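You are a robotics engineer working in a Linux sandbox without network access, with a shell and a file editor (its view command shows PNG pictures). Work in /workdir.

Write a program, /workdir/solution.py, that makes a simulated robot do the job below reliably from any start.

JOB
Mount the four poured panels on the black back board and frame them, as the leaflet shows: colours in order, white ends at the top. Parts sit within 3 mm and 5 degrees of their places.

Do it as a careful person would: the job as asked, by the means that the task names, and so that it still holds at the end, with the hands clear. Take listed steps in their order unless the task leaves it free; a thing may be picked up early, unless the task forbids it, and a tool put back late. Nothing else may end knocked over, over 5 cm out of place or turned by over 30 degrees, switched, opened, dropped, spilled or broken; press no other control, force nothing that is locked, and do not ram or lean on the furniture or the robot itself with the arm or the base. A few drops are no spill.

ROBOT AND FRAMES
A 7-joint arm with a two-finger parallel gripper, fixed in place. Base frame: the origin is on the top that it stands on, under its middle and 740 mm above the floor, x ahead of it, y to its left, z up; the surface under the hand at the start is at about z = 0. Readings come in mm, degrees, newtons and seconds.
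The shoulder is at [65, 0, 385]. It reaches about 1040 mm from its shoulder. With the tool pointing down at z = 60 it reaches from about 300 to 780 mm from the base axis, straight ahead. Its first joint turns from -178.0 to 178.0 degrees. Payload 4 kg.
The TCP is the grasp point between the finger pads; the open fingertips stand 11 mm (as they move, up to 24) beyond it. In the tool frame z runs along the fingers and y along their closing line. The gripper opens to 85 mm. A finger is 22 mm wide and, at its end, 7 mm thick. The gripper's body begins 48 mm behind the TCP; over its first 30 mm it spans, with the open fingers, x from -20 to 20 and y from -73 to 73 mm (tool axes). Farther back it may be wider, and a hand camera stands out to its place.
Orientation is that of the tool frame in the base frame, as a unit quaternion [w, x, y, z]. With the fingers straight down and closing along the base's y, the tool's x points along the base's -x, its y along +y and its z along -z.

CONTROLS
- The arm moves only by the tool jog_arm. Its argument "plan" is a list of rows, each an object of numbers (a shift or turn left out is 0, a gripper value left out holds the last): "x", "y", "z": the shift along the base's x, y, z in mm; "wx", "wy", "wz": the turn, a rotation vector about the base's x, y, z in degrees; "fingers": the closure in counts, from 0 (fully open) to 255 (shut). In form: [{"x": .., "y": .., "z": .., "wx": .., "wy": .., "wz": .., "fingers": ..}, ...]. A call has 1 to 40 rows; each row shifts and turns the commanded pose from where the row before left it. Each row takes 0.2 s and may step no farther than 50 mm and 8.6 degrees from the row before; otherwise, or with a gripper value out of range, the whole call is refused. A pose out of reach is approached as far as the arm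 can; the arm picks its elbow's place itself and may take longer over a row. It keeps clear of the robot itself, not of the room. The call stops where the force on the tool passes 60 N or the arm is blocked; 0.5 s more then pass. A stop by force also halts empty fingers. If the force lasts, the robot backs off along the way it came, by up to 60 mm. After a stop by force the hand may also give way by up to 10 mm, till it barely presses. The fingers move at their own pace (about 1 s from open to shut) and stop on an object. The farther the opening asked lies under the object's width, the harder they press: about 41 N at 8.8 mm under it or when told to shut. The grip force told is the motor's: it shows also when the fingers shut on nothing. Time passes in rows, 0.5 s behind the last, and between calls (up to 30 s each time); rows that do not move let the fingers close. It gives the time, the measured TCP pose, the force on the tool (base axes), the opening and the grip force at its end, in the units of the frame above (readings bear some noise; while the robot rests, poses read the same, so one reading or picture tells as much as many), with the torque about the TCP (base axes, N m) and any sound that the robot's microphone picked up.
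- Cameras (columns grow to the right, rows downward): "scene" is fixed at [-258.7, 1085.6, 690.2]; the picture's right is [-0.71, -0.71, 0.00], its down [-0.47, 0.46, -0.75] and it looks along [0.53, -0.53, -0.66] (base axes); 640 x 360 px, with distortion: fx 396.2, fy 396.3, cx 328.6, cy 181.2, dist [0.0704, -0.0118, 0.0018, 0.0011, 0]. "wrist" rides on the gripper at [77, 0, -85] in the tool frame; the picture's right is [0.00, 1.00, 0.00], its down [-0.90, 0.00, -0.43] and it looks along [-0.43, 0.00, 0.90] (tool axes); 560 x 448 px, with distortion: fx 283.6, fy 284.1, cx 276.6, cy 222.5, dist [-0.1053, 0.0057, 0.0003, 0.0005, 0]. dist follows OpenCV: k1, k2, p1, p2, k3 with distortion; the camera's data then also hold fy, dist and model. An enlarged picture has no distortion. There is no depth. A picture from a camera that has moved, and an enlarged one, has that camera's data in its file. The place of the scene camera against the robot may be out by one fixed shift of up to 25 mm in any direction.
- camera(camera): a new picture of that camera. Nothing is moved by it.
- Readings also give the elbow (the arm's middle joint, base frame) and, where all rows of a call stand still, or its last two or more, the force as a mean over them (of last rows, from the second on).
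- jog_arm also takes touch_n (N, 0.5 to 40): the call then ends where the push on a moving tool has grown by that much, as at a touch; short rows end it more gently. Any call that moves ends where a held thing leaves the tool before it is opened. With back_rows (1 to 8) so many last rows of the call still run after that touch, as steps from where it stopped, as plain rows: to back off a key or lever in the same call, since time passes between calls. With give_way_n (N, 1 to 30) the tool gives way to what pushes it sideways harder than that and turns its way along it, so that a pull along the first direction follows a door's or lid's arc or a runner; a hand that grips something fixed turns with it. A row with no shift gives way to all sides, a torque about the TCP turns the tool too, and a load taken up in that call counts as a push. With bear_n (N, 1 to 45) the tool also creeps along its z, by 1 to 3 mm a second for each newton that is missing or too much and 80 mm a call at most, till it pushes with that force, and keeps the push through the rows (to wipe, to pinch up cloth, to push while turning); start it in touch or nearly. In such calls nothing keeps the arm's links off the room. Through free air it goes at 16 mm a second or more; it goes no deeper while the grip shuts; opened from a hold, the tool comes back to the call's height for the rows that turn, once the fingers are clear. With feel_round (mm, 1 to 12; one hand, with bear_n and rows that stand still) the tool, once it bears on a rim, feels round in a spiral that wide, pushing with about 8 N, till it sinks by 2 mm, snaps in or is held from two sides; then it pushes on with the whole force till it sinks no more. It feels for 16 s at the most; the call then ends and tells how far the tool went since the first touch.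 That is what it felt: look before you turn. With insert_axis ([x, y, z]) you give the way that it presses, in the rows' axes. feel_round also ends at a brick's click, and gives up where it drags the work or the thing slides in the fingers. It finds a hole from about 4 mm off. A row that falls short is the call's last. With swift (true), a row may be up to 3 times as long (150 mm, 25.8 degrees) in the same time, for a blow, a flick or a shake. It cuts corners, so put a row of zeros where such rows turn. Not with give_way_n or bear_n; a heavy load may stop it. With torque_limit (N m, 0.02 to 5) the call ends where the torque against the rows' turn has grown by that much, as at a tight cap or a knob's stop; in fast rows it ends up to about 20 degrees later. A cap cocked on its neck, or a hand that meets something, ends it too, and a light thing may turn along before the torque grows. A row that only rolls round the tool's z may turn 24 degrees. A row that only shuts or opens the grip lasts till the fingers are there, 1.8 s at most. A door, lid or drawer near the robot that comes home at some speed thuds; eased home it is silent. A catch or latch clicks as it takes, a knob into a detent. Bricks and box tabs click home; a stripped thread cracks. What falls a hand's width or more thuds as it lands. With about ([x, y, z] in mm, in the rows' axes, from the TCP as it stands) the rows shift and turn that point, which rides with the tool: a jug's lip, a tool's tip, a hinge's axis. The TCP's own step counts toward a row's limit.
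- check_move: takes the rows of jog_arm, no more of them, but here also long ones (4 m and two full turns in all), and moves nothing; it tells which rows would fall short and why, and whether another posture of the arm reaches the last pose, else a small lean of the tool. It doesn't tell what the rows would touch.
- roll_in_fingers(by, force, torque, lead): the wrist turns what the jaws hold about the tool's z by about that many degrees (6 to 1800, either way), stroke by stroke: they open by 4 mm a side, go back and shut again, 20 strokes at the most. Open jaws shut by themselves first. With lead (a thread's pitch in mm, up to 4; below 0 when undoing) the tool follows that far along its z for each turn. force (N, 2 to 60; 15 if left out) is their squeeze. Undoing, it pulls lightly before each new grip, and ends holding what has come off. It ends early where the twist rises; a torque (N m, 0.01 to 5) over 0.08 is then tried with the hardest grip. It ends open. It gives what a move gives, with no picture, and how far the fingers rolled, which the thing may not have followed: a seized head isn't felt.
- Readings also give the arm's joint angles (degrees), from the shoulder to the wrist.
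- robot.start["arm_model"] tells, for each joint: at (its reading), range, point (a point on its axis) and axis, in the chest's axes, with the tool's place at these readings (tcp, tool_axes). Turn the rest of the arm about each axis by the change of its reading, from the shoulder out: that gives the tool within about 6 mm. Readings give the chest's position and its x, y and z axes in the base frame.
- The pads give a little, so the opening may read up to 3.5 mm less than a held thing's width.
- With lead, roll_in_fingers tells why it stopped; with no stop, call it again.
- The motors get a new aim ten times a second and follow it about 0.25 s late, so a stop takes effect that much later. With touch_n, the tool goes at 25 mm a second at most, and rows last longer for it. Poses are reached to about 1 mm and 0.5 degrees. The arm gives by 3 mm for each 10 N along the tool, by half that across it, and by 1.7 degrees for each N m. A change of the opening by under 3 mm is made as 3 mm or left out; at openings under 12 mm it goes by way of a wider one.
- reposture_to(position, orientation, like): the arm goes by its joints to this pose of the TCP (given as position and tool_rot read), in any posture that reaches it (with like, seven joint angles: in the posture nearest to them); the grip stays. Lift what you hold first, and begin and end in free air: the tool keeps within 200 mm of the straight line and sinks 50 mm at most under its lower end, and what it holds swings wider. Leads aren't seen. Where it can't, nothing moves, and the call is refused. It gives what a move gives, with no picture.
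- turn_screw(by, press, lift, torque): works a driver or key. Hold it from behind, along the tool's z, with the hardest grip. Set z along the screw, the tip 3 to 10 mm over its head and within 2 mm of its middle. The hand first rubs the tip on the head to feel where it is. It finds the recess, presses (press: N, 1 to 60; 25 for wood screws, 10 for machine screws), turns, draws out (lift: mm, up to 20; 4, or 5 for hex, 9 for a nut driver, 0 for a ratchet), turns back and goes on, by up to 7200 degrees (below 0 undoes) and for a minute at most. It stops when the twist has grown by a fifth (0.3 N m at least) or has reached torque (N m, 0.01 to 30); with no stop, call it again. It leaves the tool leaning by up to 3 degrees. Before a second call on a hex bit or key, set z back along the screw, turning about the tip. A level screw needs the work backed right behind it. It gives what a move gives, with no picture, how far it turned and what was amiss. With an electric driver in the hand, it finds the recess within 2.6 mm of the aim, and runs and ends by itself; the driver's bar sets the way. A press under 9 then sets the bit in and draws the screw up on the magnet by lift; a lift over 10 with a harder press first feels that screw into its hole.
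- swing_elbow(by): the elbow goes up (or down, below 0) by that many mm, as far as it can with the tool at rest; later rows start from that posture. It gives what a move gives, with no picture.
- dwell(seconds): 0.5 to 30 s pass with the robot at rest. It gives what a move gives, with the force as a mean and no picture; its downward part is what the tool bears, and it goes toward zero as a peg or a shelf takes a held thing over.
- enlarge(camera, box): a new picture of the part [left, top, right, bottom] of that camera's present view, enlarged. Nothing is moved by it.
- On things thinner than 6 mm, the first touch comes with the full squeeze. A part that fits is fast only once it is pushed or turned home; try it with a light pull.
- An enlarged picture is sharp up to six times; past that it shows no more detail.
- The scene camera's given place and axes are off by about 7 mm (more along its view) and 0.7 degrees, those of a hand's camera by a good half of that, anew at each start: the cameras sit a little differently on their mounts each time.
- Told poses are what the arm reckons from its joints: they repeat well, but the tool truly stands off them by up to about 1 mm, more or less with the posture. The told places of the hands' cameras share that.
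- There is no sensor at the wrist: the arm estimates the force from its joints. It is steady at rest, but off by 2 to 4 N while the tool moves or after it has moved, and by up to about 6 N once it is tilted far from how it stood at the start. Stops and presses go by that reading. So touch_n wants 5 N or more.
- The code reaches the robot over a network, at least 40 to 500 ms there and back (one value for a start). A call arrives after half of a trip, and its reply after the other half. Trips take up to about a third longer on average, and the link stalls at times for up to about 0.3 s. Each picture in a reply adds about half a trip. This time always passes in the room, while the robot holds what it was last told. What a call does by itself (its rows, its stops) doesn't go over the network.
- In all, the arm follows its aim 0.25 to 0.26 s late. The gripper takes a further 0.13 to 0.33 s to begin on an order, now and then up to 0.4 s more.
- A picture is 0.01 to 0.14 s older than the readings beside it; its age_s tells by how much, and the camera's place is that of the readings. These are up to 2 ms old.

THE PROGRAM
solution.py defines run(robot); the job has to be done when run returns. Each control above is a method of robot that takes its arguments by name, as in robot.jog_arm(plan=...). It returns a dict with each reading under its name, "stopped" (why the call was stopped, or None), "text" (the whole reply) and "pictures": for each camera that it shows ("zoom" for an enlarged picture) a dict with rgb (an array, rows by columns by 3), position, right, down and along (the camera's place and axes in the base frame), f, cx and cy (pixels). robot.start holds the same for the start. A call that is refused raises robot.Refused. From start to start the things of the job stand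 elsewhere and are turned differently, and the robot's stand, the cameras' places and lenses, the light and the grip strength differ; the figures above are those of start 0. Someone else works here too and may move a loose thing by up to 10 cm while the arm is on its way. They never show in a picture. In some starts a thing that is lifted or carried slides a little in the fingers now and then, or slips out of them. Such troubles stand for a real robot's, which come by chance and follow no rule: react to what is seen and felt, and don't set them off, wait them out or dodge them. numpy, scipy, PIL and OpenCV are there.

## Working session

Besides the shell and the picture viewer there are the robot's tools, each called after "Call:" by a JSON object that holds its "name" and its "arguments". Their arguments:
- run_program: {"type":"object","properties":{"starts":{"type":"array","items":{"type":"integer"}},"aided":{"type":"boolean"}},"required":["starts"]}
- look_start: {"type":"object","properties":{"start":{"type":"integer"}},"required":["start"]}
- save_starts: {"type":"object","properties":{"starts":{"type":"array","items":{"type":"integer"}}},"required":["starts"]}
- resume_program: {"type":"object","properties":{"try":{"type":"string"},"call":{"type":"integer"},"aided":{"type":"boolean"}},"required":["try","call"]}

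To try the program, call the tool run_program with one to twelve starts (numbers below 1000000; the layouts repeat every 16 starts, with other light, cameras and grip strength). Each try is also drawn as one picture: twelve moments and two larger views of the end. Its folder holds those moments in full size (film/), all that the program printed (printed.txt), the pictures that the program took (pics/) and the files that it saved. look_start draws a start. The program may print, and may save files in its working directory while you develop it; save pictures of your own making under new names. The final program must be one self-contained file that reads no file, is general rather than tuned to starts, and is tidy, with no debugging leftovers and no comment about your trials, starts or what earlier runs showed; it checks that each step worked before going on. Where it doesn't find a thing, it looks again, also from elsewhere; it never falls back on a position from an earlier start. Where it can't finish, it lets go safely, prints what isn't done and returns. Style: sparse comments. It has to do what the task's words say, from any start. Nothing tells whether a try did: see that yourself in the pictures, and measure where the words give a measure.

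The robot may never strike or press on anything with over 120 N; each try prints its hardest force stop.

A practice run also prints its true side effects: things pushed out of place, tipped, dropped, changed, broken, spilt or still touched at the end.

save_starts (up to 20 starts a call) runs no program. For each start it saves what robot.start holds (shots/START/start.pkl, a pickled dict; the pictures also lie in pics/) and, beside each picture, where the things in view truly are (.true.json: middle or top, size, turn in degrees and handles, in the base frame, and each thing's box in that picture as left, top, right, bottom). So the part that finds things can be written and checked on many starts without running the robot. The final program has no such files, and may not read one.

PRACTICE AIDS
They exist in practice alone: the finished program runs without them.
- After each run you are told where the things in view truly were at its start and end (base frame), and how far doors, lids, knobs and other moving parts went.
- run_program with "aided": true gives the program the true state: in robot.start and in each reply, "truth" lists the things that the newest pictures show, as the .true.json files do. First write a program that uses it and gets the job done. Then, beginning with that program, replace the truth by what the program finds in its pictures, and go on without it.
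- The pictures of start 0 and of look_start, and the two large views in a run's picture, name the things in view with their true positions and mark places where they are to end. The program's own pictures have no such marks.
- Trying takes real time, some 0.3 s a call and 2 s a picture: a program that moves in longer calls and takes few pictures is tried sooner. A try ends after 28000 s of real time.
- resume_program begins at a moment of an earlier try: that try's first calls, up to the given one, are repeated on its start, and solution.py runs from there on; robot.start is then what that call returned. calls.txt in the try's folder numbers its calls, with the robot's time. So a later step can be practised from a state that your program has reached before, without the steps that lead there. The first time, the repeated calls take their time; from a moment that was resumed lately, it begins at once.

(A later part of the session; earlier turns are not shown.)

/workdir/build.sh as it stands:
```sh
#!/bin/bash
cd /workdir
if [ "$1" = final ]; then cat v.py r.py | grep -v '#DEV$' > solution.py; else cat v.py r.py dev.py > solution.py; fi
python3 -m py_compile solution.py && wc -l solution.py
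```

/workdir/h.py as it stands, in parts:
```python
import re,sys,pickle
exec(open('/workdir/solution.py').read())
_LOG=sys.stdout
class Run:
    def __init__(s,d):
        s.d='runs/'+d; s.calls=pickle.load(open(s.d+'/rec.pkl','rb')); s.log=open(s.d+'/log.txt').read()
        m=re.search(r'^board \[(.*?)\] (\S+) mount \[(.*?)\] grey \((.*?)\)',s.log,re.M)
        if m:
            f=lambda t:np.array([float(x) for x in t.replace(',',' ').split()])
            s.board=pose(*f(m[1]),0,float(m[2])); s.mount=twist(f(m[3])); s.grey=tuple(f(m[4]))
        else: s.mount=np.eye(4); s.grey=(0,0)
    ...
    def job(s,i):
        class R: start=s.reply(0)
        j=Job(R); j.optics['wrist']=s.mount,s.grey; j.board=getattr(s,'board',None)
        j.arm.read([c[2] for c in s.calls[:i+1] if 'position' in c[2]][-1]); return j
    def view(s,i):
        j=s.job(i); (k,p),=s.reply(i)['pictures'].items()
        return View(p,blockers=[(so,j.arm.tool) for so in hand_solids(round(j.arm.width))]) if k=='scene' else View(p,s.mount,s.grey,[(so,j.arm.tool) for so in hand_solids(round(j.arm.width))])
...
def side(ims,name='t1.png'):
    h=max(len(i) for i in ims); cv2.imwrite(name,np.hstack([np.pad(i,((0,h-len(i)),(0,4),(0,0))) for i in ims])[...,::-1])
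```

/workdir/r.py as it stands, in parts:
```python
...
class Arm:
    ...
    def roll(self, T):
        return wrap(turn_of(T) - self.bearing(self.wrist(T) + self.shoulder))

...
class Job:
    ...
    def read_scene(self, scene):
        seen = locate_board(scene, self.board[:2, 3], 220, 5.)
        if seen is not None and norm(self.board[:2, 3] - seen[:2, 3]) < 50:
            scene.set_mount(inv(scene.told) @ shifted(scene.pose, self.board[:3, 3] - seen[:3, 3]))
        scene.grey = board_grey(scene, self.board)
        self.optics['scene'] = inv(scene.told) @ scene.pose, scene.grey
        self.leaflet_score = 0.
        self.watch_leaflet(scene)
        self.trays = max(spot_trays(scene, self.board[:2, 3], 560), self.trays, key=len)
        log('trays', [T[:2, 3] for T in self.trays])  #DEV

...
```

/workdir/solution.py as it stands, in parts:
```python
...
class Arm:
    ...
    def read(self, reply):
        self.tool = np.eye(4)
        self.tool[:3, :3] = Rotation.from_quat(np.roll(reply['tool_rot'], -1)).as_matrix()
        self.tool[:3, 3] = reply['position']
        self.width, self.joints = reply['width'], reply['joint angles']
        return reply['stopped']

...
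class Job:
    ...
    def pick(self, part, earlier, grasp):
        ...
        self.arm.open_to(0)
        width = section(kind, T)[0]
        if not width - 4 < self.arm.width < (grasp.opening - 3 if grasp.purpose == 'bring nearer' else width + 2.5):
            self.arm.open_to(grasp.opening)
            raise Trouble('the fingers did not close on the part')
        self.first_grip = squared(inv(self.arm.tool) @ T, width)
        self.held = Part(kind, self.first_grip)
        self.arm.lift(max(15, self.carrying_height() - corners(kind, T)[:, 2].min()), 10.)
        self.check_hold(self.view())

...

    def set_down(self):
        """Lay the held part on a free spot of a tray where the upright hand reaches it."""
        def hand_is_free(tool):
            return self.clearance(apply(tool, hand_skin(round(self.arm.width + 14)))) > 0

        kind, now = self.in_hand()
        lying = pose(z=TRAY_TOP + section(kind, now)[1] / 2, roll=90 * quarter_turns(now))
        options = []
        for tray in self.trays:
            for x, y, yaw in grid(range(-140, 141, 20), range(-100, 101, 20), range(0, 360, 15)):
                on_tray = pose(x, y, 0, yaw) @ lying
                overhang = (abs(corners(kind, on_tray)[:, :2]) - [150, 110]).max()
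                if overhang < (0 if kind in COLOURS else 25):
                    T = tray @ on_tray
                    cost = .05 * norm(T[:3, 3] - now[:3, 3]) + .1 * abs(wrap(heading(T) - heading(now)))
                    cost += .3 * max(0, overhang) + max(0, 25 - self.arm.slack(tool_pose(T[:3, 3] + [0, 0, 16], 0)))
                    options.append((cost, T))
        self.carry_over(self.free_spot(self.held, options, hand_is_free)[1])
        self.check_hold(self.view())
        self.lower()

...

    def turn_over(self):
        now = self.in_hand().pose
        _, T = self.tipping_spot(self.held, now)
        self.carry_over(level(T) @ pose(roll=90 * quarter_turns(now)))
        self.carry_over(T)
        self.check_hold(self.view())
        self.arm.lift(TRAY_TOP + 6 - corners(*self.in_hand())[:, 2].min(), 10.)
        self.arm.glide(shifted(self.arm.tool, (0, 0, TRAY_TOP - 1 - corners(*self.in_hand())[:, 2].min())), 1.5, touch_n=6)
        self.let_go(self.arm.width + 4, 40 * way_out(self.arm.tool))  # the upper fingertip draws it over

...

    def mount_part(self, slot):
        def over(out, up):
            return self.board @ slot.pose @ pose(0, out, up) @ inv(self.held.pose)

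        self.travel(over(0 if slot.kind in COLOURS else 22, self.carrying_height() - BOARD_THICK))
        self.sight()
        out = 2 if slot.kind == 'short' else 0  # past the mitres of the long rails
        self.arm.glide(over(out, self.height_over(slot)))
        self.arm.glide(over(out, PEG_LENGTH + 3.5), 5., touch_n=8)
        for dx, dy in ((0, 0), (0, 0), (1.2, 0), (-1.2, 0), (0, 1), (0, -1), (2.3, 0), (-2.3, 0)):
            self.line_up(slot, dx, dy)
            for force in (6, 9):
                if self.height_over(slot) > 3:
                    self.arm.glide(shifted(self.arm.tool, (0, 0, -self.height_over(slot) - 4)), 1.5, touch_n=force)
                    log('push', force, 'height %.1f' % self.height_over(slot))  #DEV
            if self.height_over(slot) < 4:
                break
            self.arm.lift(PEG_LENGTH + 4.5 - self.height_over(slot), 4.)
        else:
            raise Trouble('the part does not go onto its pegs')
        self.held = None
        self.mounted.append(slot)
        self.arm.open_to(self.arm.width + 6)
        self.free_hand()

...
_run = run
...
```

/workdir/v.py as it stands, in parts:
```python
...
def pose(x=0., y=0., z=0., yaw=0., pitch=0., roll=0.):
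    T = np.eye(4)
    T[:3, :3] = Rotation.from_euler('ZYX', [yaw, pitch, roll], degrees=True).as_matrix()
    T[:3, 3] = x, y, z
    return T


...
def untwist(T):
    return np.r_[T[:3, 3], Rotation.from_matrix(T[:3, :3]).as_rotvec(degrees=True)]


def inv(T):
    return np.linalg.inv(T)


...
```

```bash
cd /workdir && grep -v '^travel\|^tray\|^cal\|^locate\|^holes' runs/016_start24/log.txt | awk '/===== short/{n++} n==1' | cut -c1-175 | grep -v 'camera wrist' | sed -n 1,90p; grep -h leaflet shots/9/pics/*.true.json | head -3; python3 - <<'E'
import json,glob
for n in (9,25):
  for f in glob.glob(f'/workdir/shots/{n}/pics/*.true.json'):
    for t in json.load(open(f))['things']:
        if 'leaflet' in t['name']: print(n,t)
E
```

```text
===== short
   #320 jog 8  t 499.20 [512.0, 487.9, 211.1] F [-0.2, 0.1, -0.5] w 84.80 0.10 J [53, 59, 19, 45, -16, 76, 7] Ez 596  
stock ((short, 0.57, [531. 508.  20.]), (short, 0.56, [620. 494.  20.]), (short, 0.56, [620. 494.  20.]))
   #322 enlarge (166, 89, 376, 201)
find short grade 0.67 [531.44 508.05  19.65] yaw 116.0 slope 0.0
   #323 camera scene
leaflet 0.31 stayed 0.31 best 0.31 [407.76 292.71] 85.00
grasp mount (180.00, 0.00, 0.00, 0.00, 0.00, 3.00) opening 30.80 cost 6 slack 9 roll -111 margin 9
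   #324 jog 15  t 506.50 [530.7, 508.5, 122.0] F [-1.9, -0.2, -0.2] w 84.80 0.00 J [57, 71, 36, 39, -35, 75, -98] Ez 513  
   #325 jog 1  t 508.40 [531.0, 508.2, 122.0] F [-1.8, -0.3, -0.3] w 31.70 0.00 J [57, 71, 36, 39, -35, 75, -98] Ez 513  
hover [ 1.2  -0.6   0.05  0.   -0.01 -0.12] share 0.78
   #327 jog 4  t 510.20 [531.9, 509.1, 60.8] F [-0.1, -0.6, 1.1] w 31.70 0.00 J [57, 76, 35, 39, -36, 70, -98] Ez 478  
hover [ 1.01 -0.74  0.31 -0.   -0.01 -0.17] share 0.80
   #329 jog 6 {'touch_n': 8} t 512.50 [530.7, 509.2, 35.9] F [0.0, 0.6, 0.0] w 31.70 0.00 J [56, 78, 34, 39, -36, 69, -98] Ez 462  
at grasp [-0.34  0.9   0.61 -0.24 -0.14 -0.04]
hover [ 1.03 -0.76  0.55 -0.    0.   -0.09] share 0.70
   #331 jog 1  t 514.40 [530.8, 509.2, 36.2] F [0.2, 0.5, 0.2] w 16.10 34.80 J [56, 78, 34, 39, -36, 69, -98] Ez 463  
   #332 jog 5  t 516.10 [531.5, 509.6, 70.6] F [0.8, -0.6, -1.3] w 16.10 34.80 J [57, 76, 36, 39, -37, 72, -97] Ez 481  
hold 0.80 SLID 0.68 [-0.98  0.75 -0.17  0.   -2.81 -0.04] from first [-0.98  0.75 -0.17  0.   -2.81 -0.04]
   #334 jog 22  t 522.00 [460.1, 455.2, 70.8] F [0.2, -0.4, -0.5] w 16.10 35.00 J [48, 60, 1, 72, -4, 45, 49] Ez 593  
hold 0.90 steady [ 3.06 -1.24 -0.03  0.    0.01 -0.1 ] from first [ 3.06 -1.24 -0.03  0.    0.01 -0.1 ]
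fit_board [ 0.18 -0.34  0.94  0.04 -0.05  0.06] share 0.84
   #336 jog 2  t 523.50 [441.0, 456.5, 70.8] F [0.5, 0.1, -1.2] w 16.10 34.80 J [49, 58, 1, 76, -4, 42, 48] Ez 601  
   #337 jog 6 {'touch_n': 8} t 525.40 [440.3, 456.8, 51.8] F [1.3, -0.6, 2.6] w 16.10 35.00 J [50, 60, 1, 75, -4, 41, 48] Ez 589  
hold 0.90 steady [-2.43 -0.02  0.02 -0.   -0.    0.02] from first [ 0.63 -1.25 -0.01  0.    0.01 -0.08]
fit_board [-0.1   0.17  1.12  0.01 -0.01 -0.1 ] share 0.84
miss [-1.57 -2.44  0.05 -1.41 -2.43 -0.23]
   #339 jog 2  t 526.90 [438.0, 455.2, 50.3] F [1.7, 1.1, -2.2] w 16.10 34.70 J [49, 60, 0, 76, -4, 40, 48] Ez 591  
hold 0.91 steady [ 1.31  0.34 -0.05 -0.   -0.   -0.01] from first [ 1.94 -0.91 -0.06  0.    0.01 -0.1 ]
fit_board [-0.1   0.17  0.99  0.01 -0.   -0.14] share 0.83
miss [ 0.85 -0.32  0.91  0.49 -0.35  1.77]
   #341 jog 2  t 528.40 [439.5, 453.9, 51.7] F [0.4, -0.5, -0.7] w 16.10 35.00 J [49, 60, 1, 75, -4, 42, 48] Ez 589  
hold 0.92 steady [-2.15 -0.24  0.11 -0.    0.   -0.05] from first [-0.21 -1.15  0.05  0.    0.01 -0.15]
fit_board [ 0.14  0.12  1.27  0.02 -0.01 -0.1 ] share 0.83
miss [-0.43 -1.07  0.45 -0.6  -1.08 -0.22]
   #343 jog 2  t 529.80 [438.7, 453.7, 52.1] F [0.8, -0.2, -0.4] w 16.10 34.50 J [49, 60, 1, 76, -4, 40, 48] Ez 592  
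hold 0.92 steady [ 0.8   0.01 -0.14 -0.   -0.01  0.02] from first [ 0.59 -1.14 -0.09  0.    0.01 -0.13]
fit_board [-0.01  0.03  1.02  0.01 -0.01  0.  ] share 0.83
miss [ 0.13 -0.29 -0.41 -0.05 -0.31 -0.42]
   #345 jog 13 {'touch_n': 6} t 531.70 [438.8, 453.9, 51.3] F [-0.8, 0.3, -0.3] w 16.10 34.70 J [49, 60, 1, 76, -4, 41, 48] Ez 591 stopped in row 4: the force on the tool chan
push 6 height 13.1
   #346 jog 13 {'touch_n': 9} t 533.70 [439.0, 453.9, 49.0] F [-0.6, 0.3, -0.1] w 16.10 34.40 J [49, 60, 1, 76, -4, 40, 47] Ez 588 stopped in row 7: the force on the tool chan
push 9 height 10.8
   #347 jog 2  t 534.90 [438.6, 453.7, 51.7] F [0.2, -0.2, 0.6] w 16.10 34.60 J [49, 60, 1, 76, -4, 41, 47] Ez 591  
hold 0.92 steady [-0.15 -0.23 -0.21  0.   -0.02  0.06] from first [ 0.44 -1.37 -0.3   0.   -0.01 -0.07]
fit_board [ 0.19  0.2   1.26  0.01 -0.01 -0.04] share 0.84
miss [ 0.08 -0.58  0.75  0.3  -0.56  0.15]
   #349 jog 2  t 536.40 [439.1, 453.1, 52.1] F [0.2, -0.2, 0.7] w 16.10 35.50 J [49, 60, 0, 76, -4, 41, 48] Ez 591  
hold 0.91 steady [-0.83  0.36  0.1  -0.    0.    0.01] from first [-0.39 -1.01 -0.2   0.   -0.01 -0.06]
fit_board [-0.07 -0.2   1.25  0.01 -0.   -0.04] share 0.84
miss [-0.45 -0.94 -0.2  -0.32 -0.93  0.06]
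   #351 jog 2  t 537.90 [438.6, 452.7, 52.4] F [1.3, 0.6, 0.4] w 16.10 34.80 J [49, 60, 0, 77, -4, 40, 48] Ez 593  
hold 0.91 steady [ 0.51  0.07 -0.02 -0.   -0.   -0.12] from first [ 0.12 -0.94 -0.22  0.   -0.01 -0.18]
fit_board [-0.11 -0.03  1.18  0.01 -0.01  0.05] share 0.85
miss [ 0.27  0.04 -0.7  -0.16  0.01 -0.16]
   #353 jog 14 {'touch_n': 6} t 540.40 [439.1, 452.2, 49.1] F [1.6, 0.8, -0.3] w 16.10 34.40 J [49, 60, 0, 76, -3, 40, 48] Ez 590 stopped in row 7: the force on the tool chang
push 6 height 10.8
   #354 jog 11 {'touch_n': 9} t 542.10 [439.2, 452.1, 49.1] F [0.7, 0.5, 0.2] w 16.10 35.20 J [49, 60, 0, 76, -3, 40, 48] Ez 590 stopped in row 5: the force on the tool change
push 9 height 10.8
   #355 jog 2  t 543.30 [438.8, 451.3, 52.0] F [0.3, 0.5, -1.9] w 16.10 35.00 J [49, 60, 0, 77, -3, 40, 48] Ez 593  
hold 0.91 steady [-0.57 -0.11 -0.07  0.   -0.    0.15] from first [-0.45 -1.05 -0.29  0.   -0.02 -0.03]
fit_board [ 0.2   0.44  1.1   0.   -0.01 -0.23] share 0.85
miss [ 0.31 -1.06  0.07 -0.5  -1.12 -0.12]
   #357 jog 2  t 544.90 [438.8, 451.4, 52.5] F [1.8, 2.4, -0.2] w 16.10 34.80 J [48, 60, 0, 77, -4, 40, 48] Ez 592  
hold 0.93 steady [-0.06  0.32 -0.04 -0.   -0.    0.03] from first [-0.51 -0.73 -0.32  0.   -0.02 -0.  ]
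fit_board [-0.27 -0.1   1.02  0.01 -0.01  0.04] share 0.84
miss [ 0.12 -1.29 -0.93 -0.26 -1.31 -0.26]
   #359 jog 2  t 546.30 [439.1, 450.5, 51.6] F [1.6, 1.4, -0.5] w 16.10 34.80 J [49, 60, 0, 77, -3, 40, 48] Ez 592  
hold 0.92 steady [-0.8  -0.33 -0.02  0.   -0.   -0.08] from first [-1.31 -1.06 -0.34  0.   -0.02 -0.08]
fit_board [ 0.56  0.45  1.08  0.   -0.   -0.19] share 0.85
miss [-0.37 -1.84  0.52 -0.79 -1.87  0.32]
   #361 jog 2  t 547.70 [438.6, 448.5, 52.4] F [2.7, 2.3, -0.3] w 16.10 35.50 J [49, 60, 0, 77, -3, 39, 47] Ez 594  
hold 0.92 steady [ 0.13  0.16  0.02 -0.    0.    0.15] from first [-1.18 -0.9  -0.32  0.   -0.02  0.07]
fit_board [ 0.1   0.6   1.16  0.01 -0.   -0.37] share 0.85
miss [-0.06 -1.23 -0.37 -0.81 -1.27 -0.3 ]
   #363 jog 2  t 549.20 [438.8, 447.6, 52.5] F [1.7, 3.3, 0.6] w 16.10 34.50 J [49, 60, 0, 77, -4, 40, 47] Ez 593  
hold 0.92 steady [-0.16 -0.09 -0.03  0.   -0.    0.01] from first [-1.34 -0.99 -0.35  0.   -0.02  0.08]
fit_board [ 0.35  0.72  1.04  0.01 -0.01 -0.21] share 0.86
miss [-0.29 -1.62 -0.43 -0.75 -1.64 -0.61]
   #365 jog 2  t 550.70 [438.0, 445.6, 51.9] F [3.2, 2.6, 0.1] w 16.10 34.80 J [49, 60, 0, 78, -4, 40, 47] Ez 594  
   #366 jog 13 {'touch_n': 6} t 552.30 [437.8, 445.4, 49.3] F [1.7, 0.6, -0.1] w 16.10 34.30 J [48, 60, 0, 78, -4, 39, 47] Ez 594 stopped in row 5: the force on the tool chang
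push 6 height 10.9
   #367 jog 11 {'touch_n': 9} t 554.00 [438.0, 445.2, 49.2] F [0.2, -0.5, 0.7] w 16.10 34.50 J [48, 60, 0, 78, -4, 40, 47] Ez 592 stopped in row 5: the force on the tool chang
push 9 height 10.8
   #368 jog 2  t 555.10 [436.9, 445.1, 51.6] F [0.9, 1.1, -0.6] w 16.10 34.40 J [48, 59, 0, 78, -4, 40, 47] Ez 596  
hold 0.93 steady [ 1.81 -0.03  0.04  0.    0.   -0.01] from first [ 0.47 -1.02 -0.31  0.   -0.02  0.07]
fit_board [ 1.07  1.41  1.09  0.01 -0.01 -0.74] share 0.85
miss [ 0.75  1.95  0.4  -0.28  1.9   0.37]
   #370 jog 2  t 556.60 [436.9, 446.3, 51.4] F [0.0, 0.4, -0.8] w 16.10 35.50 J [49, 60, 0, 78, -4, 40, 47] Ez 595  
hold 0.93 steady [ 0.15  0.04 -0.01  0.    0.   -0.09] from first [ 0.62 -0.98 -0.32  0.   -0.01 -0.02]
{"time_s": 0.0, "things": [{"name": "black back board", "centre": [303.0, 450.0, 10.0], "size": [270.0, 190.0, 20.0], "yaw": -177.0, "tilt": 0, "foot_top_z": [0.0, 20.0], "box": [304, 135, 429, 227]}, {"name": "long oak rail", "centre": [674.0, 491.0, 20.0], "size": [268.0, 16.0, 22.0], "yaw": -89.0, "tilt": 0, "foot_top_z": [9.0, 31.0], "box": [222, 98, 288, 152]}, {"name": "long oak rail", "centre": [566.0, 490.0, 20.0], "size": [268.0, 16.0, 22.0], "yaw": -89.0, "tilt": 0, "foot_top_z": [9.0, 31.0], "box": [251, 112, 315, 171]}, {"name": "short oak rail", "centre": [620.0, 491.0, 20.0], "size": [188.0, 16.0, 22.0], "yaw": 91.0, "tilt": 0, "foot_top_z": [9.0, 31.0], "box": [243, 110, 289, 151]}, {"name": "short oak rail", "centre": [487.0, 457.0, 20.0], "size": [188.0, 16.0, 22.0], "yaw": -100.0, "tilt": 0, "foot_top_z": [9.0, 31.0], "box": [286, 127, 337, 165]}, {"name": "teal poured panel", "centre": [-2.0, 423.0, 17.0], "size": [42.0, 130.0, 16.0], "yaw": 15.0, "tilt": 0, "foot_top_z": [9.0, 25.0], "box": [464, 204, 495, 256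]}, {"name": "purple poured panel", "centre": [129.0, 639.0, 17.0], "size": [42.0, 130.0, 16.0], "yaw": 103.0, "tilt": 0, "foot_top_z": [9.0, 25.0], "box": [350, 241, 413, 283]}, {"name": "pink poured panel", "centre": [-59.0, 618.0, 17.0], "size": [42.0, 130.0, 16.0], "yaw": 89.0, "tilt": 0, "foot_top_z": [9.0, 25.0], "box": [431, 278, 502, 337]}, {"name": "gold poured panel", "centre": [75.0, 420.0, 17.0], "size": [42.0, 130.0, 16.0], "yaw": 180.0, "tilt": 0, "foot_top_z": [9.0, 25.0], "box": [429, 188, 472, 235]}, {"name": "picture leaflet", "centre": [388.0, 176.0, 133.0], "size": [420.0, 193.0, 265.0], "yaw": 172.0, "tilt": 0, "foot_top_z": [0.0, 265.0], "box": [325, -2, 493, 164]}, {"name": "rail board", "centre": [593.0, 490.0, 5.0], "size": [240.0, 320.0, 9.0], "yaw": -179.0, "tilt": 0, "foot_top_z": [0.0, 9.0], "box": [205, 94, 342, 193]}, {"name": "panel board", "centre": [25.0, 500.0, 5.0], "size": [240.0, 320.0, 9.0], "yaw": 180.0, "tilt": 0, "foot_top_z": [0.0, 9.0], "box": [370, 180, 535, 338]}]}
{"time_s": 0.0, "things": [{"name": "black back board", "centre": [303.0, 450.0, 10.0], "size": [270.0, 190.0, 20.0], "yaw": -177.0, "tilt": 0, "foot_top_z": [0.0, 20.0], "box": [241, -5, 445, 246]}, {"name": "long oak rail", "centre": [674.0, 491.0, 20.0], "size": [268.0, 16.0, 22.0], "yaw": -89.0, "tilt": 0, "foot_top_z": [9.0, 31.0], "box": [262, 353, 387, 374]}, {"name": "long oak rail", "centre": [566.0, 490.0, 20.0], "size": [268.0, 16.0, 22.0], "yaw": -89.0, "tilt": 0, "foot_top_z": [9.0, 31.0], "box": [259, 306, 436, 328]}, {"name": "short oak rail", "centre": [620.0, 491.0, 20.0], "size": [188.0, 16.0, 22.0], "yaw": 91.0, "tilt": 0, "foot_top_z": [9.0, 31.0], "box": [285, 333, 379, 353]}, {"name": "short oak rail", "centre": [487.0, 457.0, 20.0], "size": [188.0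, 16.0, 22.0], "yaw": -100.0, "tilt": 0, "foot_top_z": [9.0, 31.0], "box": [266, 257, 395, 291]}, {"name": "teal poured panel", "centre": [-2.0, 423.0, 17.0], "size": [42.0, 130.0, 16.0], "yaw": 15.0, "tilt": 0, "foot_top_z": [9.0, 25.0]}, {"name": "purple poured panel", "centre": [129.0, 639.0, 17.0], "size": [42.0, 130.0, 16.0], "yaw": 103.0, "tilt": 0, "foot_top_z": [9.0, 25.0], "box": [490, -28, 561, 60]}, {"name": "pink poured panel", "centre": [-59.0, 618.0, 17.0], "size": [42.0, 130.0, 16.0], "yaw": 89.0, "tilt": 0, "foot_top_z": [9.0, 25.0]}, {"name": "gold poured panel", "centre": [75.0, 420.0, 17.0], "size": [42.0, 130.0, 16.0], "yaw": 180.0, "tilt": 0, "foot_top_z": [9.0, 25.0]}, {"name": "picture leaflet", "centre": [388.0, 176.0, 133.0], "size": [420.0, 193.0, 265.0], "yaw": 172.0, "tilt": 0, "foot_top_z": [0.0, 265.0], "box": [-17, -48, 203, 457]}, {"name": "rail board", "centre": [593.0, 490.0, 5.0], "size": [240.0, 320.0, 9.0], "yaw": -179.0, "tilt": 0, "foot_top_z": [0.0, 9.0], "box": [238, 257, 460, 374]}, {"name": "panel board", "centre": [25.0, 500.0, 5.0], "size": [240.0, 320.0, 9.0], "yaw": 180.0, "tilt": 0, "foot_top_z": [0.0, 9.0], "box": [233, -50, 508, 2]}]}
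9 {'name': 'picture leaflet', 'centre': [388.0, 176.0, 133.0], 'size': [420.0, 193.0, 265.0], 'yaw': 172.0, 'tilt': 0, 'foot_top_z': [0.0, 265.0], 'box': [-17, -48, 203, 457]}
9 {'name': 'picture leaflet', 'centre': [388.0, 176.0, 133.0], 'size': [420.0, 193.0, 265.0], 'yaw': 172.0, 'tilt': 0, 'foot_top_z': [0.0, 265.0], 'box': [325, -2, 493, 164]}
```

```bash
cd /workdir && grep -n '^leaflet\|^=====\|TROUBLE\|^grasp\|^spot' runs/016_start25/log.txt | cut -c1-150 | awk '!/^[0-9]+:spot/' ; cat > t.py <<'E'
from h import *
r=Run('016_start24')
ims=[np.clip(r.view(i).rgb,0,255).astype(np.uint8) for i in (333,335,338,360)]
ims=[cv2.resize(i[40:300,170:390],None,fx=2.2,fy=2.2,interpolation=cv2.INTER_CUBIC) for i in ims]
side(ims,'t1.png')
E
python3 t.py
```

```text
4:leaflet 0.24 stayed 0.00 best 0.00 [435.05 211.39] 82.00
42:leaflet 0.24 stayed 0.00 best 0.00 [436.26 213.49] 82.00
55:===== TIP long
95:===== TIP short
148:===== teal
158:leaflet 0.21 stayed 0.16 best 0.24 [459.26 180.49] 82.00
159:grasp mount (0.00, 0.00, 0.00, 0.00, 0.00, 3.00) opening 56.50 cost 13 slack 154 roll 7 margin 154
222:===== purple
230:leaflet 0.24 stayed 0.16 best 0.24 [446.2  151.84] 71.00
231:grasp mount (180.00, 0.00, 0.00, 0.00, 0.00, 3.00) opening 56.50 cost 4 slack 59 roll -71 margin 59
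278:===== pink
286:leaflet 0.18 stayed 0.13 best 0.24 [466.66 178.01] 81.00
287:grasp mount (180.00, 0.00, 0.00, 0.00, 0.00, 3.00) opening 56.50 cost 5 slack 73 roll -102 margin 73
349:===== gold
357:leaflet 0.21 stayed 0.18 best 0.24 [453.05 183.82] 83.00
358:grasp mount (180.00, 0.00, 0.00, 0.00, 0.00, 3.00) opening 56.50 cost 1 slack 147 roll 2 margin 136
400:===== long
419:leaflet 0.21 stayed 0.20 best 0.24 [444.74 181.2 ] 80.00
420:grasp bring nearer (180.00, 0.00, 30.00, 0.00, 0.00, 2.50) opening 37.00 cost 18 slack 14 roll 66 margin 14
465:leaflet 0.21 stayed 0.20 best 0.24 [448.74 178.2 ] 82.00
468:grasp turn over (180.00, 45.00, 0.00, 0.00, 0.00, 6.32) opening 37.00 cost 12 slack 127 roll 38 margin 127
516:leaflet 0.13 stayed 0.10 best 0.24 [514.74 121.2 ] 81.00
517:grasp mount (180.00, 35.00, 0.00, 0.00, 0.00, 3.00) opening 30.80 cost 2 slack 29 roll -24 margin 29
606:===== long
616:leaflet 0.22 stayed 0.19 best 0.24 [444.31 181.11] 80.00
617:grasp bring nearer (0.00, 0.00, 30.00, 0.00, 0.00, 2.50) opening 30.80 cost 21 slack 1 roll 65 margin 1
662:leaflet 0.22 stayed 0.20 best 0.24 [443.31 182.11] 80.00
663:grasp mount (0.00, 35.00, 15.00, 0.00, 0.00, 3.00) opening 30.80 cost 18 slack 10 roll 52 margin 10
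676:TROUBLE the part has been moved
697:leaflet 0.22 stayed 0.20 best 0.24 [443.31 182.11] 80.00
698:grasp mount (0.00, 47.00, 15.00, 0.00, 0.00, 3.00) opening 30.80 cost 23 slack 3 roll 52 margin 3
711:TROUBLE the part has been moved
732:leaflet 0.21 stayed 0.20 best 0.24 [450.31 183.11] 83.00
733:grasp mount (180.00, 35.00, 0.00, 0.00, 0.00, 3.00) opening 30.80 cost 11 slack 1 roll -128 margin 1
804:===== short
818:leaflet 0.22 stayed 0.20 best 0.24 [443.35 181.75] 80.00
819:grasp mount (180.00, 0.00, 15.00, 0.00, 0.00, 3.00) opening 30.80 cost 18 slack 12 roll 57 margin 12
882:===== short
901:leaflet 0.23 stayed 0.20 best 0.24 [450.08 179.07] 82.00
904:grasp turn over (180.00, 45.00, 0.00, 0.00, 0.00, 6.32) opening 37.00 cost 21 slack 96 roll 8 margin 96
943:leaflet 0.24 stayed 0.23 best 0.24 [441.08 155.07] 70.00
944:grasp mount (0.00, 0.00, 0.00, 0.00, 0.00, 3.00) opening 30.80 cost 28 slack 62 roll 155 margin 62
```

View /workdir/t1.png

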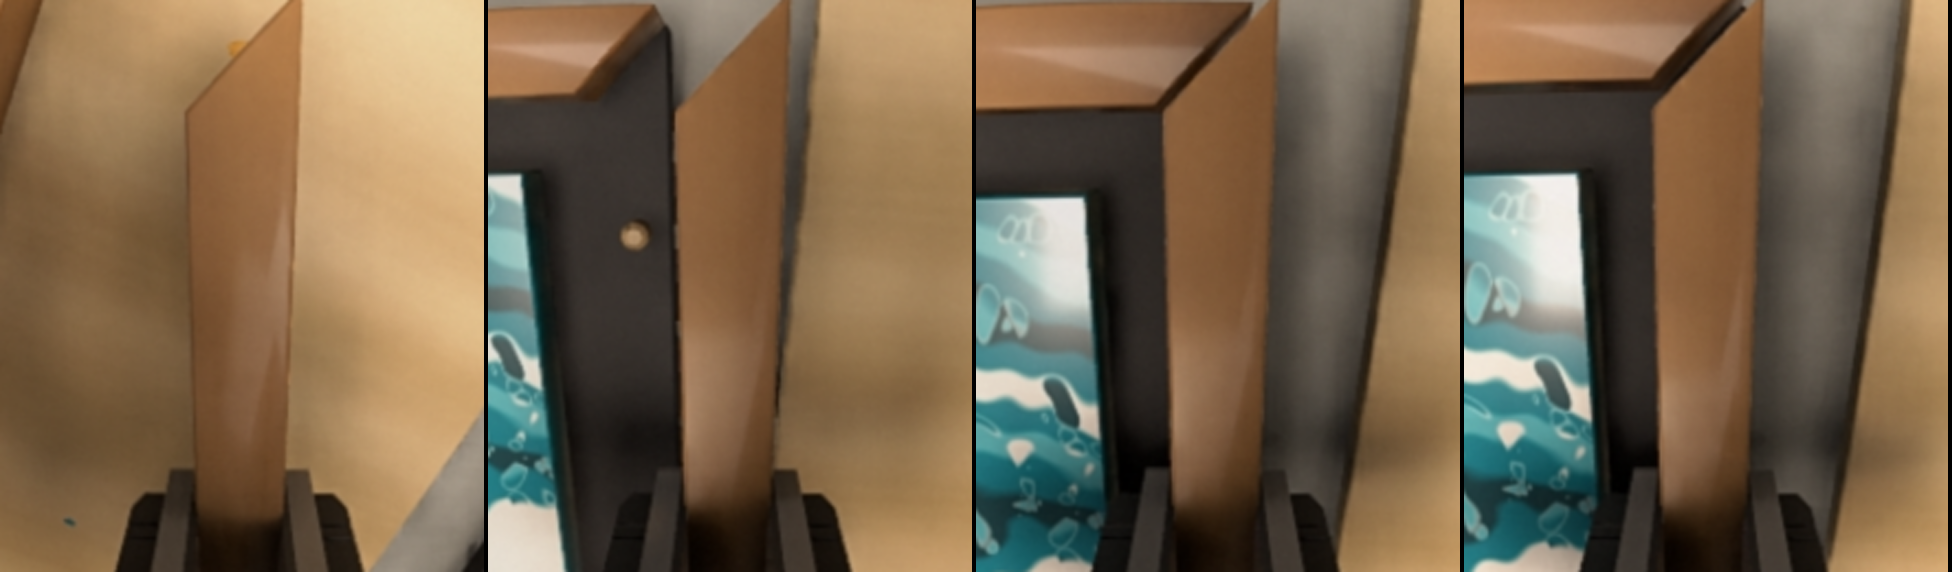

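```bash
cd /workdir && ls runs/016_start24 && cat > t.py <<'E'
from h import *
for run in ('016_start24','016_start15','016_start12'):
    r=Run(run); A=[];B=[];W=[];last=None
    for i,(n,k,rep) in enumerate(r.calls):
        if 'position' in rep: last=rep
        if n=='camera' and k['camera']=='wrist':
            p=rep['pictures']['wrist']
            R=Rotation.from_quat(np.roll(last['tool_rot'],-1)).as_matrix()
            C=np.array([p['right'],p['down'],p['along']]).T
            d=np.array(p['position'])-last['position']
            A.append(np.hstack([R,np.eye(3)])); B.append(d); W.append(Rotation.from_matrix(R.T@C).as_rotvec(degrees=True))
    A=np.vstack(A);B=np.hstack(B); x=np.linalg.lstsq(A,B,rcond=None)[0]; res=(A@x-B).reshape(-1,3)
    x0=np.linalg.lstsq(A[:,:3],B,rcond=None)[0]; res0=(A[:,:3]@x0-B).reshape(-1,3)
    print(run,x,res.std(0),abs(res).max(0),'| no world offset',res0.std(0),'rot std',np.std(W,0))
    print([k for k in r.calls[5][2]], [k for k in r.calls[-1][2]])
print(r.calls[4][0], {k:v for k,v in [c for c in r.calls if c[0]=='camera'][3][2].items() if k!='pictures'})
E
python3 t.py
```

```text
calls.txt
film
film.png
log.txt
pics
printed.txt
rec.pkl
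solution.py
016_start24 [ 76.87  -0.   -84.75   0.01  -1.02  -0.51] [0.24 0.19 0.25] [0.65 0.96 0.92] | no world offset [0.37 0.43 0.27] rot std [0.08 0.09 0.06]
['stopped', '1.50 times; it has an f, cx and cy of its own', 'pictures'] ['stopped', 'taken', 'pictures']
016_start15 [ 76.85   0.01 -84.52  -0.42   0.63  -0.15] [0.19 0.18 0.16] [0.49 0.54 0.56] | no world offset [0.28 0.32 0.19] rot std [0.05 0.06 0.04]
['stopped', '1.50 times; it has an f, cx and cy of its own', 'pictures'] ['stopped', 'taken', 'pictures']
016_start12 [ 76.81   0.01 -84.69   0.19   0.96  -0.39] [0.17 0.19 0.21] [0.47 0.55 0.69] | no world offset [0.31 0.41 0.24] rot std [0.05 0.06 0.05]
['stopped', '1.55 times; it has an f, cx and cy of its own', 'pictures'] ['stopped', 'taken', 'pictures']
camera {'stopped': None, 'taken': ''}
```

```bash
cd /workdir && sed -n 40,160p runs/016_start25/log.txt | grep -v 'camera wrist\|^hover\|^holes\|^stock\|^at grasp\|enlarge' | cut -c1-150; cat > replay.py <<'E'
import sys,pickle,io,os
d='runs/'+sys.argv[1]
src=open(d+'/solution.py').read()
exec(src)
calls=pickle.load(open(d+'/rec.pkl','rb'))
def dec(r):
    r=dict(r)
    if r.get('pictures'): r['pictures']={k:dict(p,rgb=cv2.imdecode(p['rgb'],1)) for k,p in r['pictures'].items()}
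    return r
class Fake:
    class Refused(Exception): pass
    def __init__(s): s.i=0; s.start=dec(calls[0][2])
    def __getattr__(s,n):
        def f(**k):
            s.i+=1
            assert calls[s.i][0]==n,(s.i,n,calls[s.i][0])
            return dec(calls[s.i][2])
        return f
_LOG=open(os.devnull,'w'); out=[]
R=Fake()
def hook(name):
    old=getattr(Job,name)
    def new(self,*a,**k):
        st=lambda: dict(i=R.i,held=self.held and tuple(self.held),first=self.first_grip,tool=self.arm.tool,width=self.arm.width,optics=dict(self.optics),board=self.board,mounted=[tuple(p) for p in self.mounted],loose=[tuple(p) for p in self.loose],leaflet=self.leaflet,trays=list(self.trays))
        b=st()
        try: return old(self,*a,**k)
        finally: out.append((name,b,st()))
    setattr(Job,name,new)
for n in ('check_hold','pick','set_down','turn_over','examine','mount_part'): hook(n)
try: _run(R)
except Exception as e: print('ended',repr(e))
pickle.dump(out,open(d+'/states.pkl','wb')); print(d,R.i,len(calls))
E
(for s in 24 25 15; do OMP_NUM_THREADS=1 python3 replay.py 016_start$s; done > o1.txt 2>&1 &) ; (for s in 12 21 23; do OMP_NUM_THREADS=1 python3 replay.py 016_start$s; done > o2.txt 2>&1 &)
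```

```text
cal error 0.11 [-4.51 -3.99 -5.38 -0.13  0.05 -0.1 ]
locate_board (([345.09 408.22], 3, 0.83), ([277.22 391.06], 91, 0.41))
leaflet 0.24 stayed 0.00 best 0.00 [436.26 213.49] 82.00
trays ([633.26 460.49], [ 53.26 470.49])
board [303.26 450.49] -176.69 mount [-4.51 -3.99 -5.38 -0.13  0.05 -0.1 ] grey (-0.01, 0.07)
travel room 193 (0.00, 0.00, (0, 1))
   #17 jog 10  t 24.90 [584.6, 421.6, 297.6] F [0.4, -0.3, 1.4] w 85.20 0.00 J [47, 48, 22, 54, -19, 70, 10] Ez 660  
tray [29.72 40.43 -0.63 -0.    0.01  0.96] 0.83
travel room 230 (0.00, 0.00, (0, 1))
   #19 jog 15  t 31.90 [53.9, 458.3, 304.5] F [-0.4, -0.5, 1.9] w 85.20 0.10 J [87, 25, -4, 93, 2, 60, -2] Ez 765  
tray [29.68 28.25 -0.39  0.   -0.    0.04] 0.83
===== TIP long
travel room 233 (0.00, 0.00, (0, 1))
   #21 jog 14  t 37.50 [536.0, 462.1, 267.9] F [-0.2, 0.1, 0.8] w 85.20 0.00 J [47, 52, 8, 50, -7, 73, 3] Ez 643  
find long grade 0.65 [565.99 489.22  20.54] yaw 91.0 slope 0.0
spot cost 117 [575.17 350.63  21.78] -89.04 bend -53 roll -150 wrist [305.74 359.11 210.31]
spot cost 7 [522.19 625.58  21.78] -74.04 bend 43 roll 34 wrist [248.46 594.09 212.12]
spot cost 7 [523.36 621.48  21.78] -74.04 bend 56 roll 26 wrist [236.17 646.47 210.31]
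travel room 201 (0.00, 0.00, (0, 1))
   #24 jog 19  t 47.40 [566.8, 444.2, 127.6] F [-1.2, 1.2, 2.5] w 85.20 0.10 J [52, 67, 32, 47, -31, 71, -116] Ez 540  
   #25 jog 1  t 49.10 [566.8, 444.2, 127.7] F [-1.3, 0.3, 1.4] w 31.20 0.10 J [52, 67, 32, 47, -31, 71, -116] Ez 540  
   #27 jog 4  t 50.90 [567.5, 444.6, 68.0] F [-2.9, 1.2, 3.0] w 31.20 0.00 J [52, 72, 32, 48, -34, 66, -114] Ez 507  
   #29 jog 6 {'touch_n': 8} t 53.10 [567.0, 443.8, 42.7] F [0.5, 1.3, 1.8] w 31.20 0.00 J [51, 74, 32, 48, -34, 64, -114] Ez 492  
   #31 jog 1  t 55.10 [567.0, 444.0, 43.0] F [0.6, 0.3, 1.4] w 16.00 41.80 J [52, 74, 32, 48, -34, 64, -114] Ez 491  
   #32 jog 5  t 56.80 [566.7, 443.5, 75.4] F [-0.3, 1.6, 0.0] w 16.00 41.50 J [52, 71, 32, 48, -33, 66, -115] Ez 512  
hold 0.67 SLID 0.60 [ 0.2  -0.82  0.54  0.01 -2.06 -0.24] from first [ 0.2  -0.82  0.54  0.01 -2.06 -0.24]
spot cost 7 [522.17 625.64  21.78] -74.04 bend 41 roll 36 wrist [251.59 582.12 213.22]
travel room 140 (0.00, 0.00, (0, 1))
   #34 jog 26  t 63.60 [458.8, 594.0, 77.1] F [-1.5, 0.4, -0.1] w 16.00 41.70 J [55, 76, -1, 31, 0, 71, 50] Ez 482  
travel room 200 (0.00, 0.00, (0, 1))
   #35 jog 9  t 66.10 [491.4, 663.1, 72.3] F [-2.5, 2.2, -0.2] w 16.00 42.00 J [92, 83, 49, 65, 14, 15, 0] Ez 425  
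hold 0.72 steady [0.12 0.67 0.19 0.   0.01 0.13] from first [0.12 0.67 0.19 0.   0.01 0.13]
   #37 jog 5  t 68.60 [491.8, 663.5, 40.9] F [-1.1, 0.6, 0.0] w 16.00 41.60 J [92, 87, 49, 62, 13, 15, -1] Ez 398  
   #38 jog 6 {'touch_n': 6} t 70.50 [492.1, 663.2, 35.4] F [-3.5, 1.6, 1.2] w 16.00 42.30 J [92, 88, 50, 61, 13, 16, -1] Ez 391  
   #39 jog 1  t 71.80 [491.8, 663.0, 33.8] F [-2.8, 1.9, 1.4] w 20.00 0.30 J [92, 88, 50, 61, 12, 16, -2] Ez 389  
   #40 jog 12  t 74.90 [454.4, 650.4, 34.5] F [-1.3, 0.4, -0.4] w 20.00 0.10 J [98, 88, 51, 68, 12, 14, -5] Ez 393  
   #41 jog 4  t 76.40 [454.4, 649.8, 109.9] F [-2.8, 1.3, -0.8] w 20.00 0.10 J [98, 78, 50, 73, 14, 15, 0] Ez 462  
===== TIP short
   #42 jog 1  t 78.30 [454.6, 649.9, 110.1] F [-1.5, 0.5, -0.3] w 84.80 0.10 J [98, 78, 50, 73, 14, 15, 0] Ez 463  
travel room 236 (0.00, 0.00, (0, 1))
   #43 jog 16  t 82.20 [468.7, 435.8, 210.7] F [-0.6, 1.9, 1.9] w 84.80 0.00 J [57, 49, 22, 69, -18, 64, 12] Ez 656  
find short grade 0.60 [483.03 452.93  19.23] yaw 81.4 slope 16.8
travel room 225 (0.00, 0.00, (0, 1))
   #46 jog 6  t 89.50 [615.2, 387.6, 204.0] F [-2.2, 1.9, 4.0] w 84.80 0.00 J [38, 57, 12, 51, -12, 67, 52] Ez 610  
travel room 226 (0.00, 0.00, (0, 1))
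   #49 jog 9  t 92.60 [330.0, 444.8, 200.4] F [-1.1, 1.3, 2.8] w 84.80 0.10 J [67, 40, 13, 88, -11, 52, 32] Ez 701  
refind short grade 0.75 [486.47 451.91  21.27] yaw 81.3 slope 0.2
spot cost 57 [507.14 340.57  21.78] -134.04 bend 67 roll 160 wrist [280.45 497.18 212.12]
spot cost 63 [495.64 343.84  21.78] -119.04 bend 65 roll 169 wrist [266.55 485.89 210.31]
spot cost 59 [-74.89 365.1   21.78] 90.04 bend 52 roll -157 wrist [196.98 320.31 212.12]
spot cost 60 [-74.89 369.36  21.78] 90.04 bend 53 roll -158 wrist [194.43 266.56 210.31]
spot cost 74 [-84.34 359.44  21.78] 75.04 bend 52 roll -168 wrist [179.14 302.52 210.31]
travel room 237 (0.00, 0.00, (0, 1))
   #52 jog 6  t 98.30 [492.9, 495.6, 128.1] F [-3.7, 2.2, 2.6] w 84.80 0.10 J [53, 63, 13, 53, -13, 64, 38] Ez 572  
   #53 jog 1  t 100.00 [492.8, 495.6, 128.2] F [-3.7, 2.2, 2.5] w 30.80 0.00 J [54, 63, 13, 53, -13, 64, 38] Ez 574  
   #55 jog 4  t 101.90 [494.0, 497.0, 68.5] F [-2.4, 1.1, 0.5] w 30.80 0.10 J [53, 68, 12, 53, -13, 59, 39] Ez 539  
   #57 jog 6 {'touch_n': 8} t 104.10 [493.3, 497.4, 44.5] F [-1.8, 1.0, 2.4] w 30.80 0.10 J [53, 70, 11, 53, -13, 57, 39] Ez 525  
   #59 jog 1  t 106.10 [493.2, 497.3, 44.5] F [-1.7, 1.1, 2.4] w 16.00 41.80 J [53, 70, 11, 53, -13, 57, 39] Ez 523  
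   #60 jog 5  t 107.80 [493.0, 496.8, 82.1] F [-1.3, 1.8, 0.5] w 16.00 41.60 J [54, 67, 13, 53, -14, 60, 39] Ez 548  
hold 0.80 steady [-0.11 -0.28  0.05 -0.01 -0.01 -0.17] from first [-0.11 -0.28  0.05 -0.01 -0.01 -0.17]
spot cost 58 [507.65 341.1   21.78] -134.04 bend 67 roll 160 wrist [280.04 497.09 212.75]
travel room 48 (0.00, 0.00, (0, 1))
   #62 jog 28  t 114.50 [477.0, 307.9, 84.8] F [-1.0, 2.5, 1.7] w 16.00 41.70 J [66, 63, 54, 92, -59, 57, -125] Ez 568  
travel room -7 (35.00, 0.00, (0, 1))
   #63 jog 40  t 123.40 [436.2, 320.8, 77.1] F [-1.8, 0.6, 2.2] w 16.00 42.00 J [43, 81, -2, 34, 8, 105, 97] Ez 444  
   #64 jog 13  t 126.70 [462.7, 322.7, 74.2] F [-2.8, 2.0, 1.5] w 16.00 41.60 J [69, 69, 6, 82, 50, 64, 121] Ez 529  
hold 0.83 steady [-0.68  0.56 -0.07  0.    0.01 -0.13] from first [-0.79  0.28 -0.01 -0.    0.   -0.3 ]
   #66 jog 5  t 128.70 [462.3, 322.5, 40.8] F [-3.3, 5.8, 2.2] w 16.00 41.30 J [69, 73, 6, 80, 51, 63, 120] Ez 501  
   #67 jog 6 {'touch_n': 6} t 130.60 [462.7, 322.8, 35.7] F [-1.7, 3.5, 5.6] w 16.00 41.90 J [69, 74, 6, 79, 51, 63, 119] Ez 494  
   #68 jog 1  t 132.20 [463.1, 322.6, 35.8] F [-0.9, 2.2, 6.0] w 19.60 0.00 J [69, 74, 6, 79, 51, 62, 119] Ez 496  
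   #69 jog 11  t 135.10 [434.9, 350.0, 39.4] F [-1.1, 1.9, 13.9] w 18.40 0.10 J [72, 74, 5, 76, 48, 66, 120] Ez 493  
   #70 jog 4  t 136.70 [433.0, 350.1, 104.8] F [-3.0, 2.8, 2.8] w 19.60 0.00 J [72, 67, 4, 80, 48, 69, 123] Ez 547  
===== teal
   #71 jog 2  t 137.80 [433.0, 350.4, 110.3] F [-4.7, 4.6, 1.7] w 19.60 0.10 J [72, 66, 4, 80, 48, 70, 123] Ez 551  
   #72 jog 1  t 139.80 [433.1, 350.5, 110.2] F [-4.7, 4.5, 1.7] w 84.80 0.00 J [72, 66, 4, 80, 48, 70, 123] Ez 551  
travel room 123 (0.00, 0.00, (0, 1))
   #73 jog 24  t 146.40 [3.1, 393.7, 207.0] F [-0.7, 1.6, 1.6] w 84.80 0.10 J [85, 29, -16, 112, 12, 40, -11] Ez 753  
find teal grade 0.84 [ -1.16 422.86  17.29] yaw 105.2 slope 0.0
   #76 camera scene
leaflet 0.21 stayed 0.16 best 0.24 [459.26 180.49] 82.00
grasp mount (0.00, 0.00, 0.00, 0.00, 0.00, 3.00) opening 56.50 cost 13 slack 154 roll 7 margin 154
travel room 144 (0.00, 0.00, (0, 1))
```

```bash
cd /workdir && sed -i 's/if seen is not None and norm(self.board\[:2, 3\] - seen\[:2, 3\]) < 50:/if seen is not None and norm(difference(self.board, self.same_way_up(seen)) \/ [1, 1, 1, 1, 1, .1]) < 120:/' r.py && ./build.sh && cat > t.py <<'E'
from h import *
import h,json,glob,os
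h._LOG=open(os.devnull,'w')
def truth(n,name):
    for f in glob.glob(f'shots/{n%16}/pics/*.true.json'):
        for t in json.load(open(f))['things']:
            if t['name']==name: return t
for d in sorted(glob.glob('runs/01[1346]_*')):
    try: r=Run(d[5:])
    except Exception as e: continue
    if r.board is None: continue
    n=int(d.split('start')[1]); t=truth(n,'picture leaflet')
    j=r.job(1); sc=r.view(1); told=sc.eye.copy()
    j.read_scene(sc)
    s='%s shift %s'%(d[5:],(sc.eye-told)[:2].round())
    if t and j.leaflet is not None:
        L=pose(*t['centre'][:2],0,t['yaw']-90)@pose(85); s+=' leaflet err %s'%untwist(inv(L)@j.leaflet)[[0,1,5]].round()
    for nm in ('panel board','rail board'):
        t=truth(n,nm)
        if t: s+=' tray %s'%min((T[:2,3]-t['centre'][:2] for T in j.trays),key=norm).round()
    print(s,flush=True)
E
python3 t.py; cat o1.txt o2.txt
```

```text
1593 solution.py
011_start0 shift [ 8. 10.] tray [ 8. -5.]
011_start1 shift [-29. -22.] tray [-4. -4.]
011_start11 shift [-12.  26.] leaflet err [-2.  5. -1.]
011_start3 shift [13. 17.] leaflet err [-2. -6.  0.] tray [ 0. -4.] tray [3. 2.]
011_start4 shift [15. 14.] leaflet err [4. 1. 0.]
011_start5 shift [10. 19.] leaflet err [-8.  9. -4.] tray [-2. 10.]
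011_start6 shift [20. 13.] leaflet err [-10.  -4.  -1.] tray [-4. -8.]
011_start8 shift [ -1. -12.] leaflet err [ 0. -2. -0.] tray [-0. -3.] tray [-3.  8.]
013_start10 shift [-1. 16.] tray [ 0. -2.]
013_start12 shift [-16. -15.] leaflet err [ 5.  7. -2.] tray [-1.  2.]
013_start13 shift [-36.  -4.] leaflet err [-9. 10. -2.] tray [-12.  -6.]
013_start14 shift [-3. 20.] leaflet err [-1.  7. -0.] tray [  5. -12.]
013_start15 shift [ 2. -2.] leaflet err [-7. -2.  0.] tray [-4.  2.] tray [5. 2.]
013_start3 shift [12. 17.] leaflet err [-2. -6.  0.] tray [-0. -4.] tray [3. 2.]
013_start7 shift [ 6. -5.] leaflet err [ 2. -4.  1.] tray [ 4. -4.]
013_start9 shift [15.  2.] leaflet err [-3. -5.  1.] tray [ 1. -0.] tray [-2. -0.]
014_start10 shift [-1. 16.] tray [ 0. -2.]
014_start15 shift [ 2. -1.] leaflet err [-7. -2.  0.] tray [-4.  2.] tray [5. 2.]
014_start3 shift [12. 17.] leaflet err [-2. -6.  0.] tray [-0. -4.] tray [3. 2.]
014_start7 shift [-3. -5.] leaflet err [1. 6. 1.] tray [-2. -4.]
016_start12 shift [-16. -15.] leaflet err [ 5.  7. -2.] tray [-1.  2.]
016_start15 shift [ 2. -2.] leaflet err [-7. -2.  0.] tray [-4.  2.] tray [5. 2.]
016_start21 shift [16. 24.] leaflet err [-5.  3. -2.] tray [-4.  5.]
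016_start23 shift [6. 1.] leaflet err [ -2. -17.   1.] tray [ 4. -6.]
016_start24 shift [ 7. -6.] leaflet err [ 4.  2. -0.] tray [ 3. -0.] tray [1. 1.]
016_start25 shift [-42.  42.] leaflet err [-4.  7.  0.] tray [-17.  10.] tray [ 0. 10.]
```

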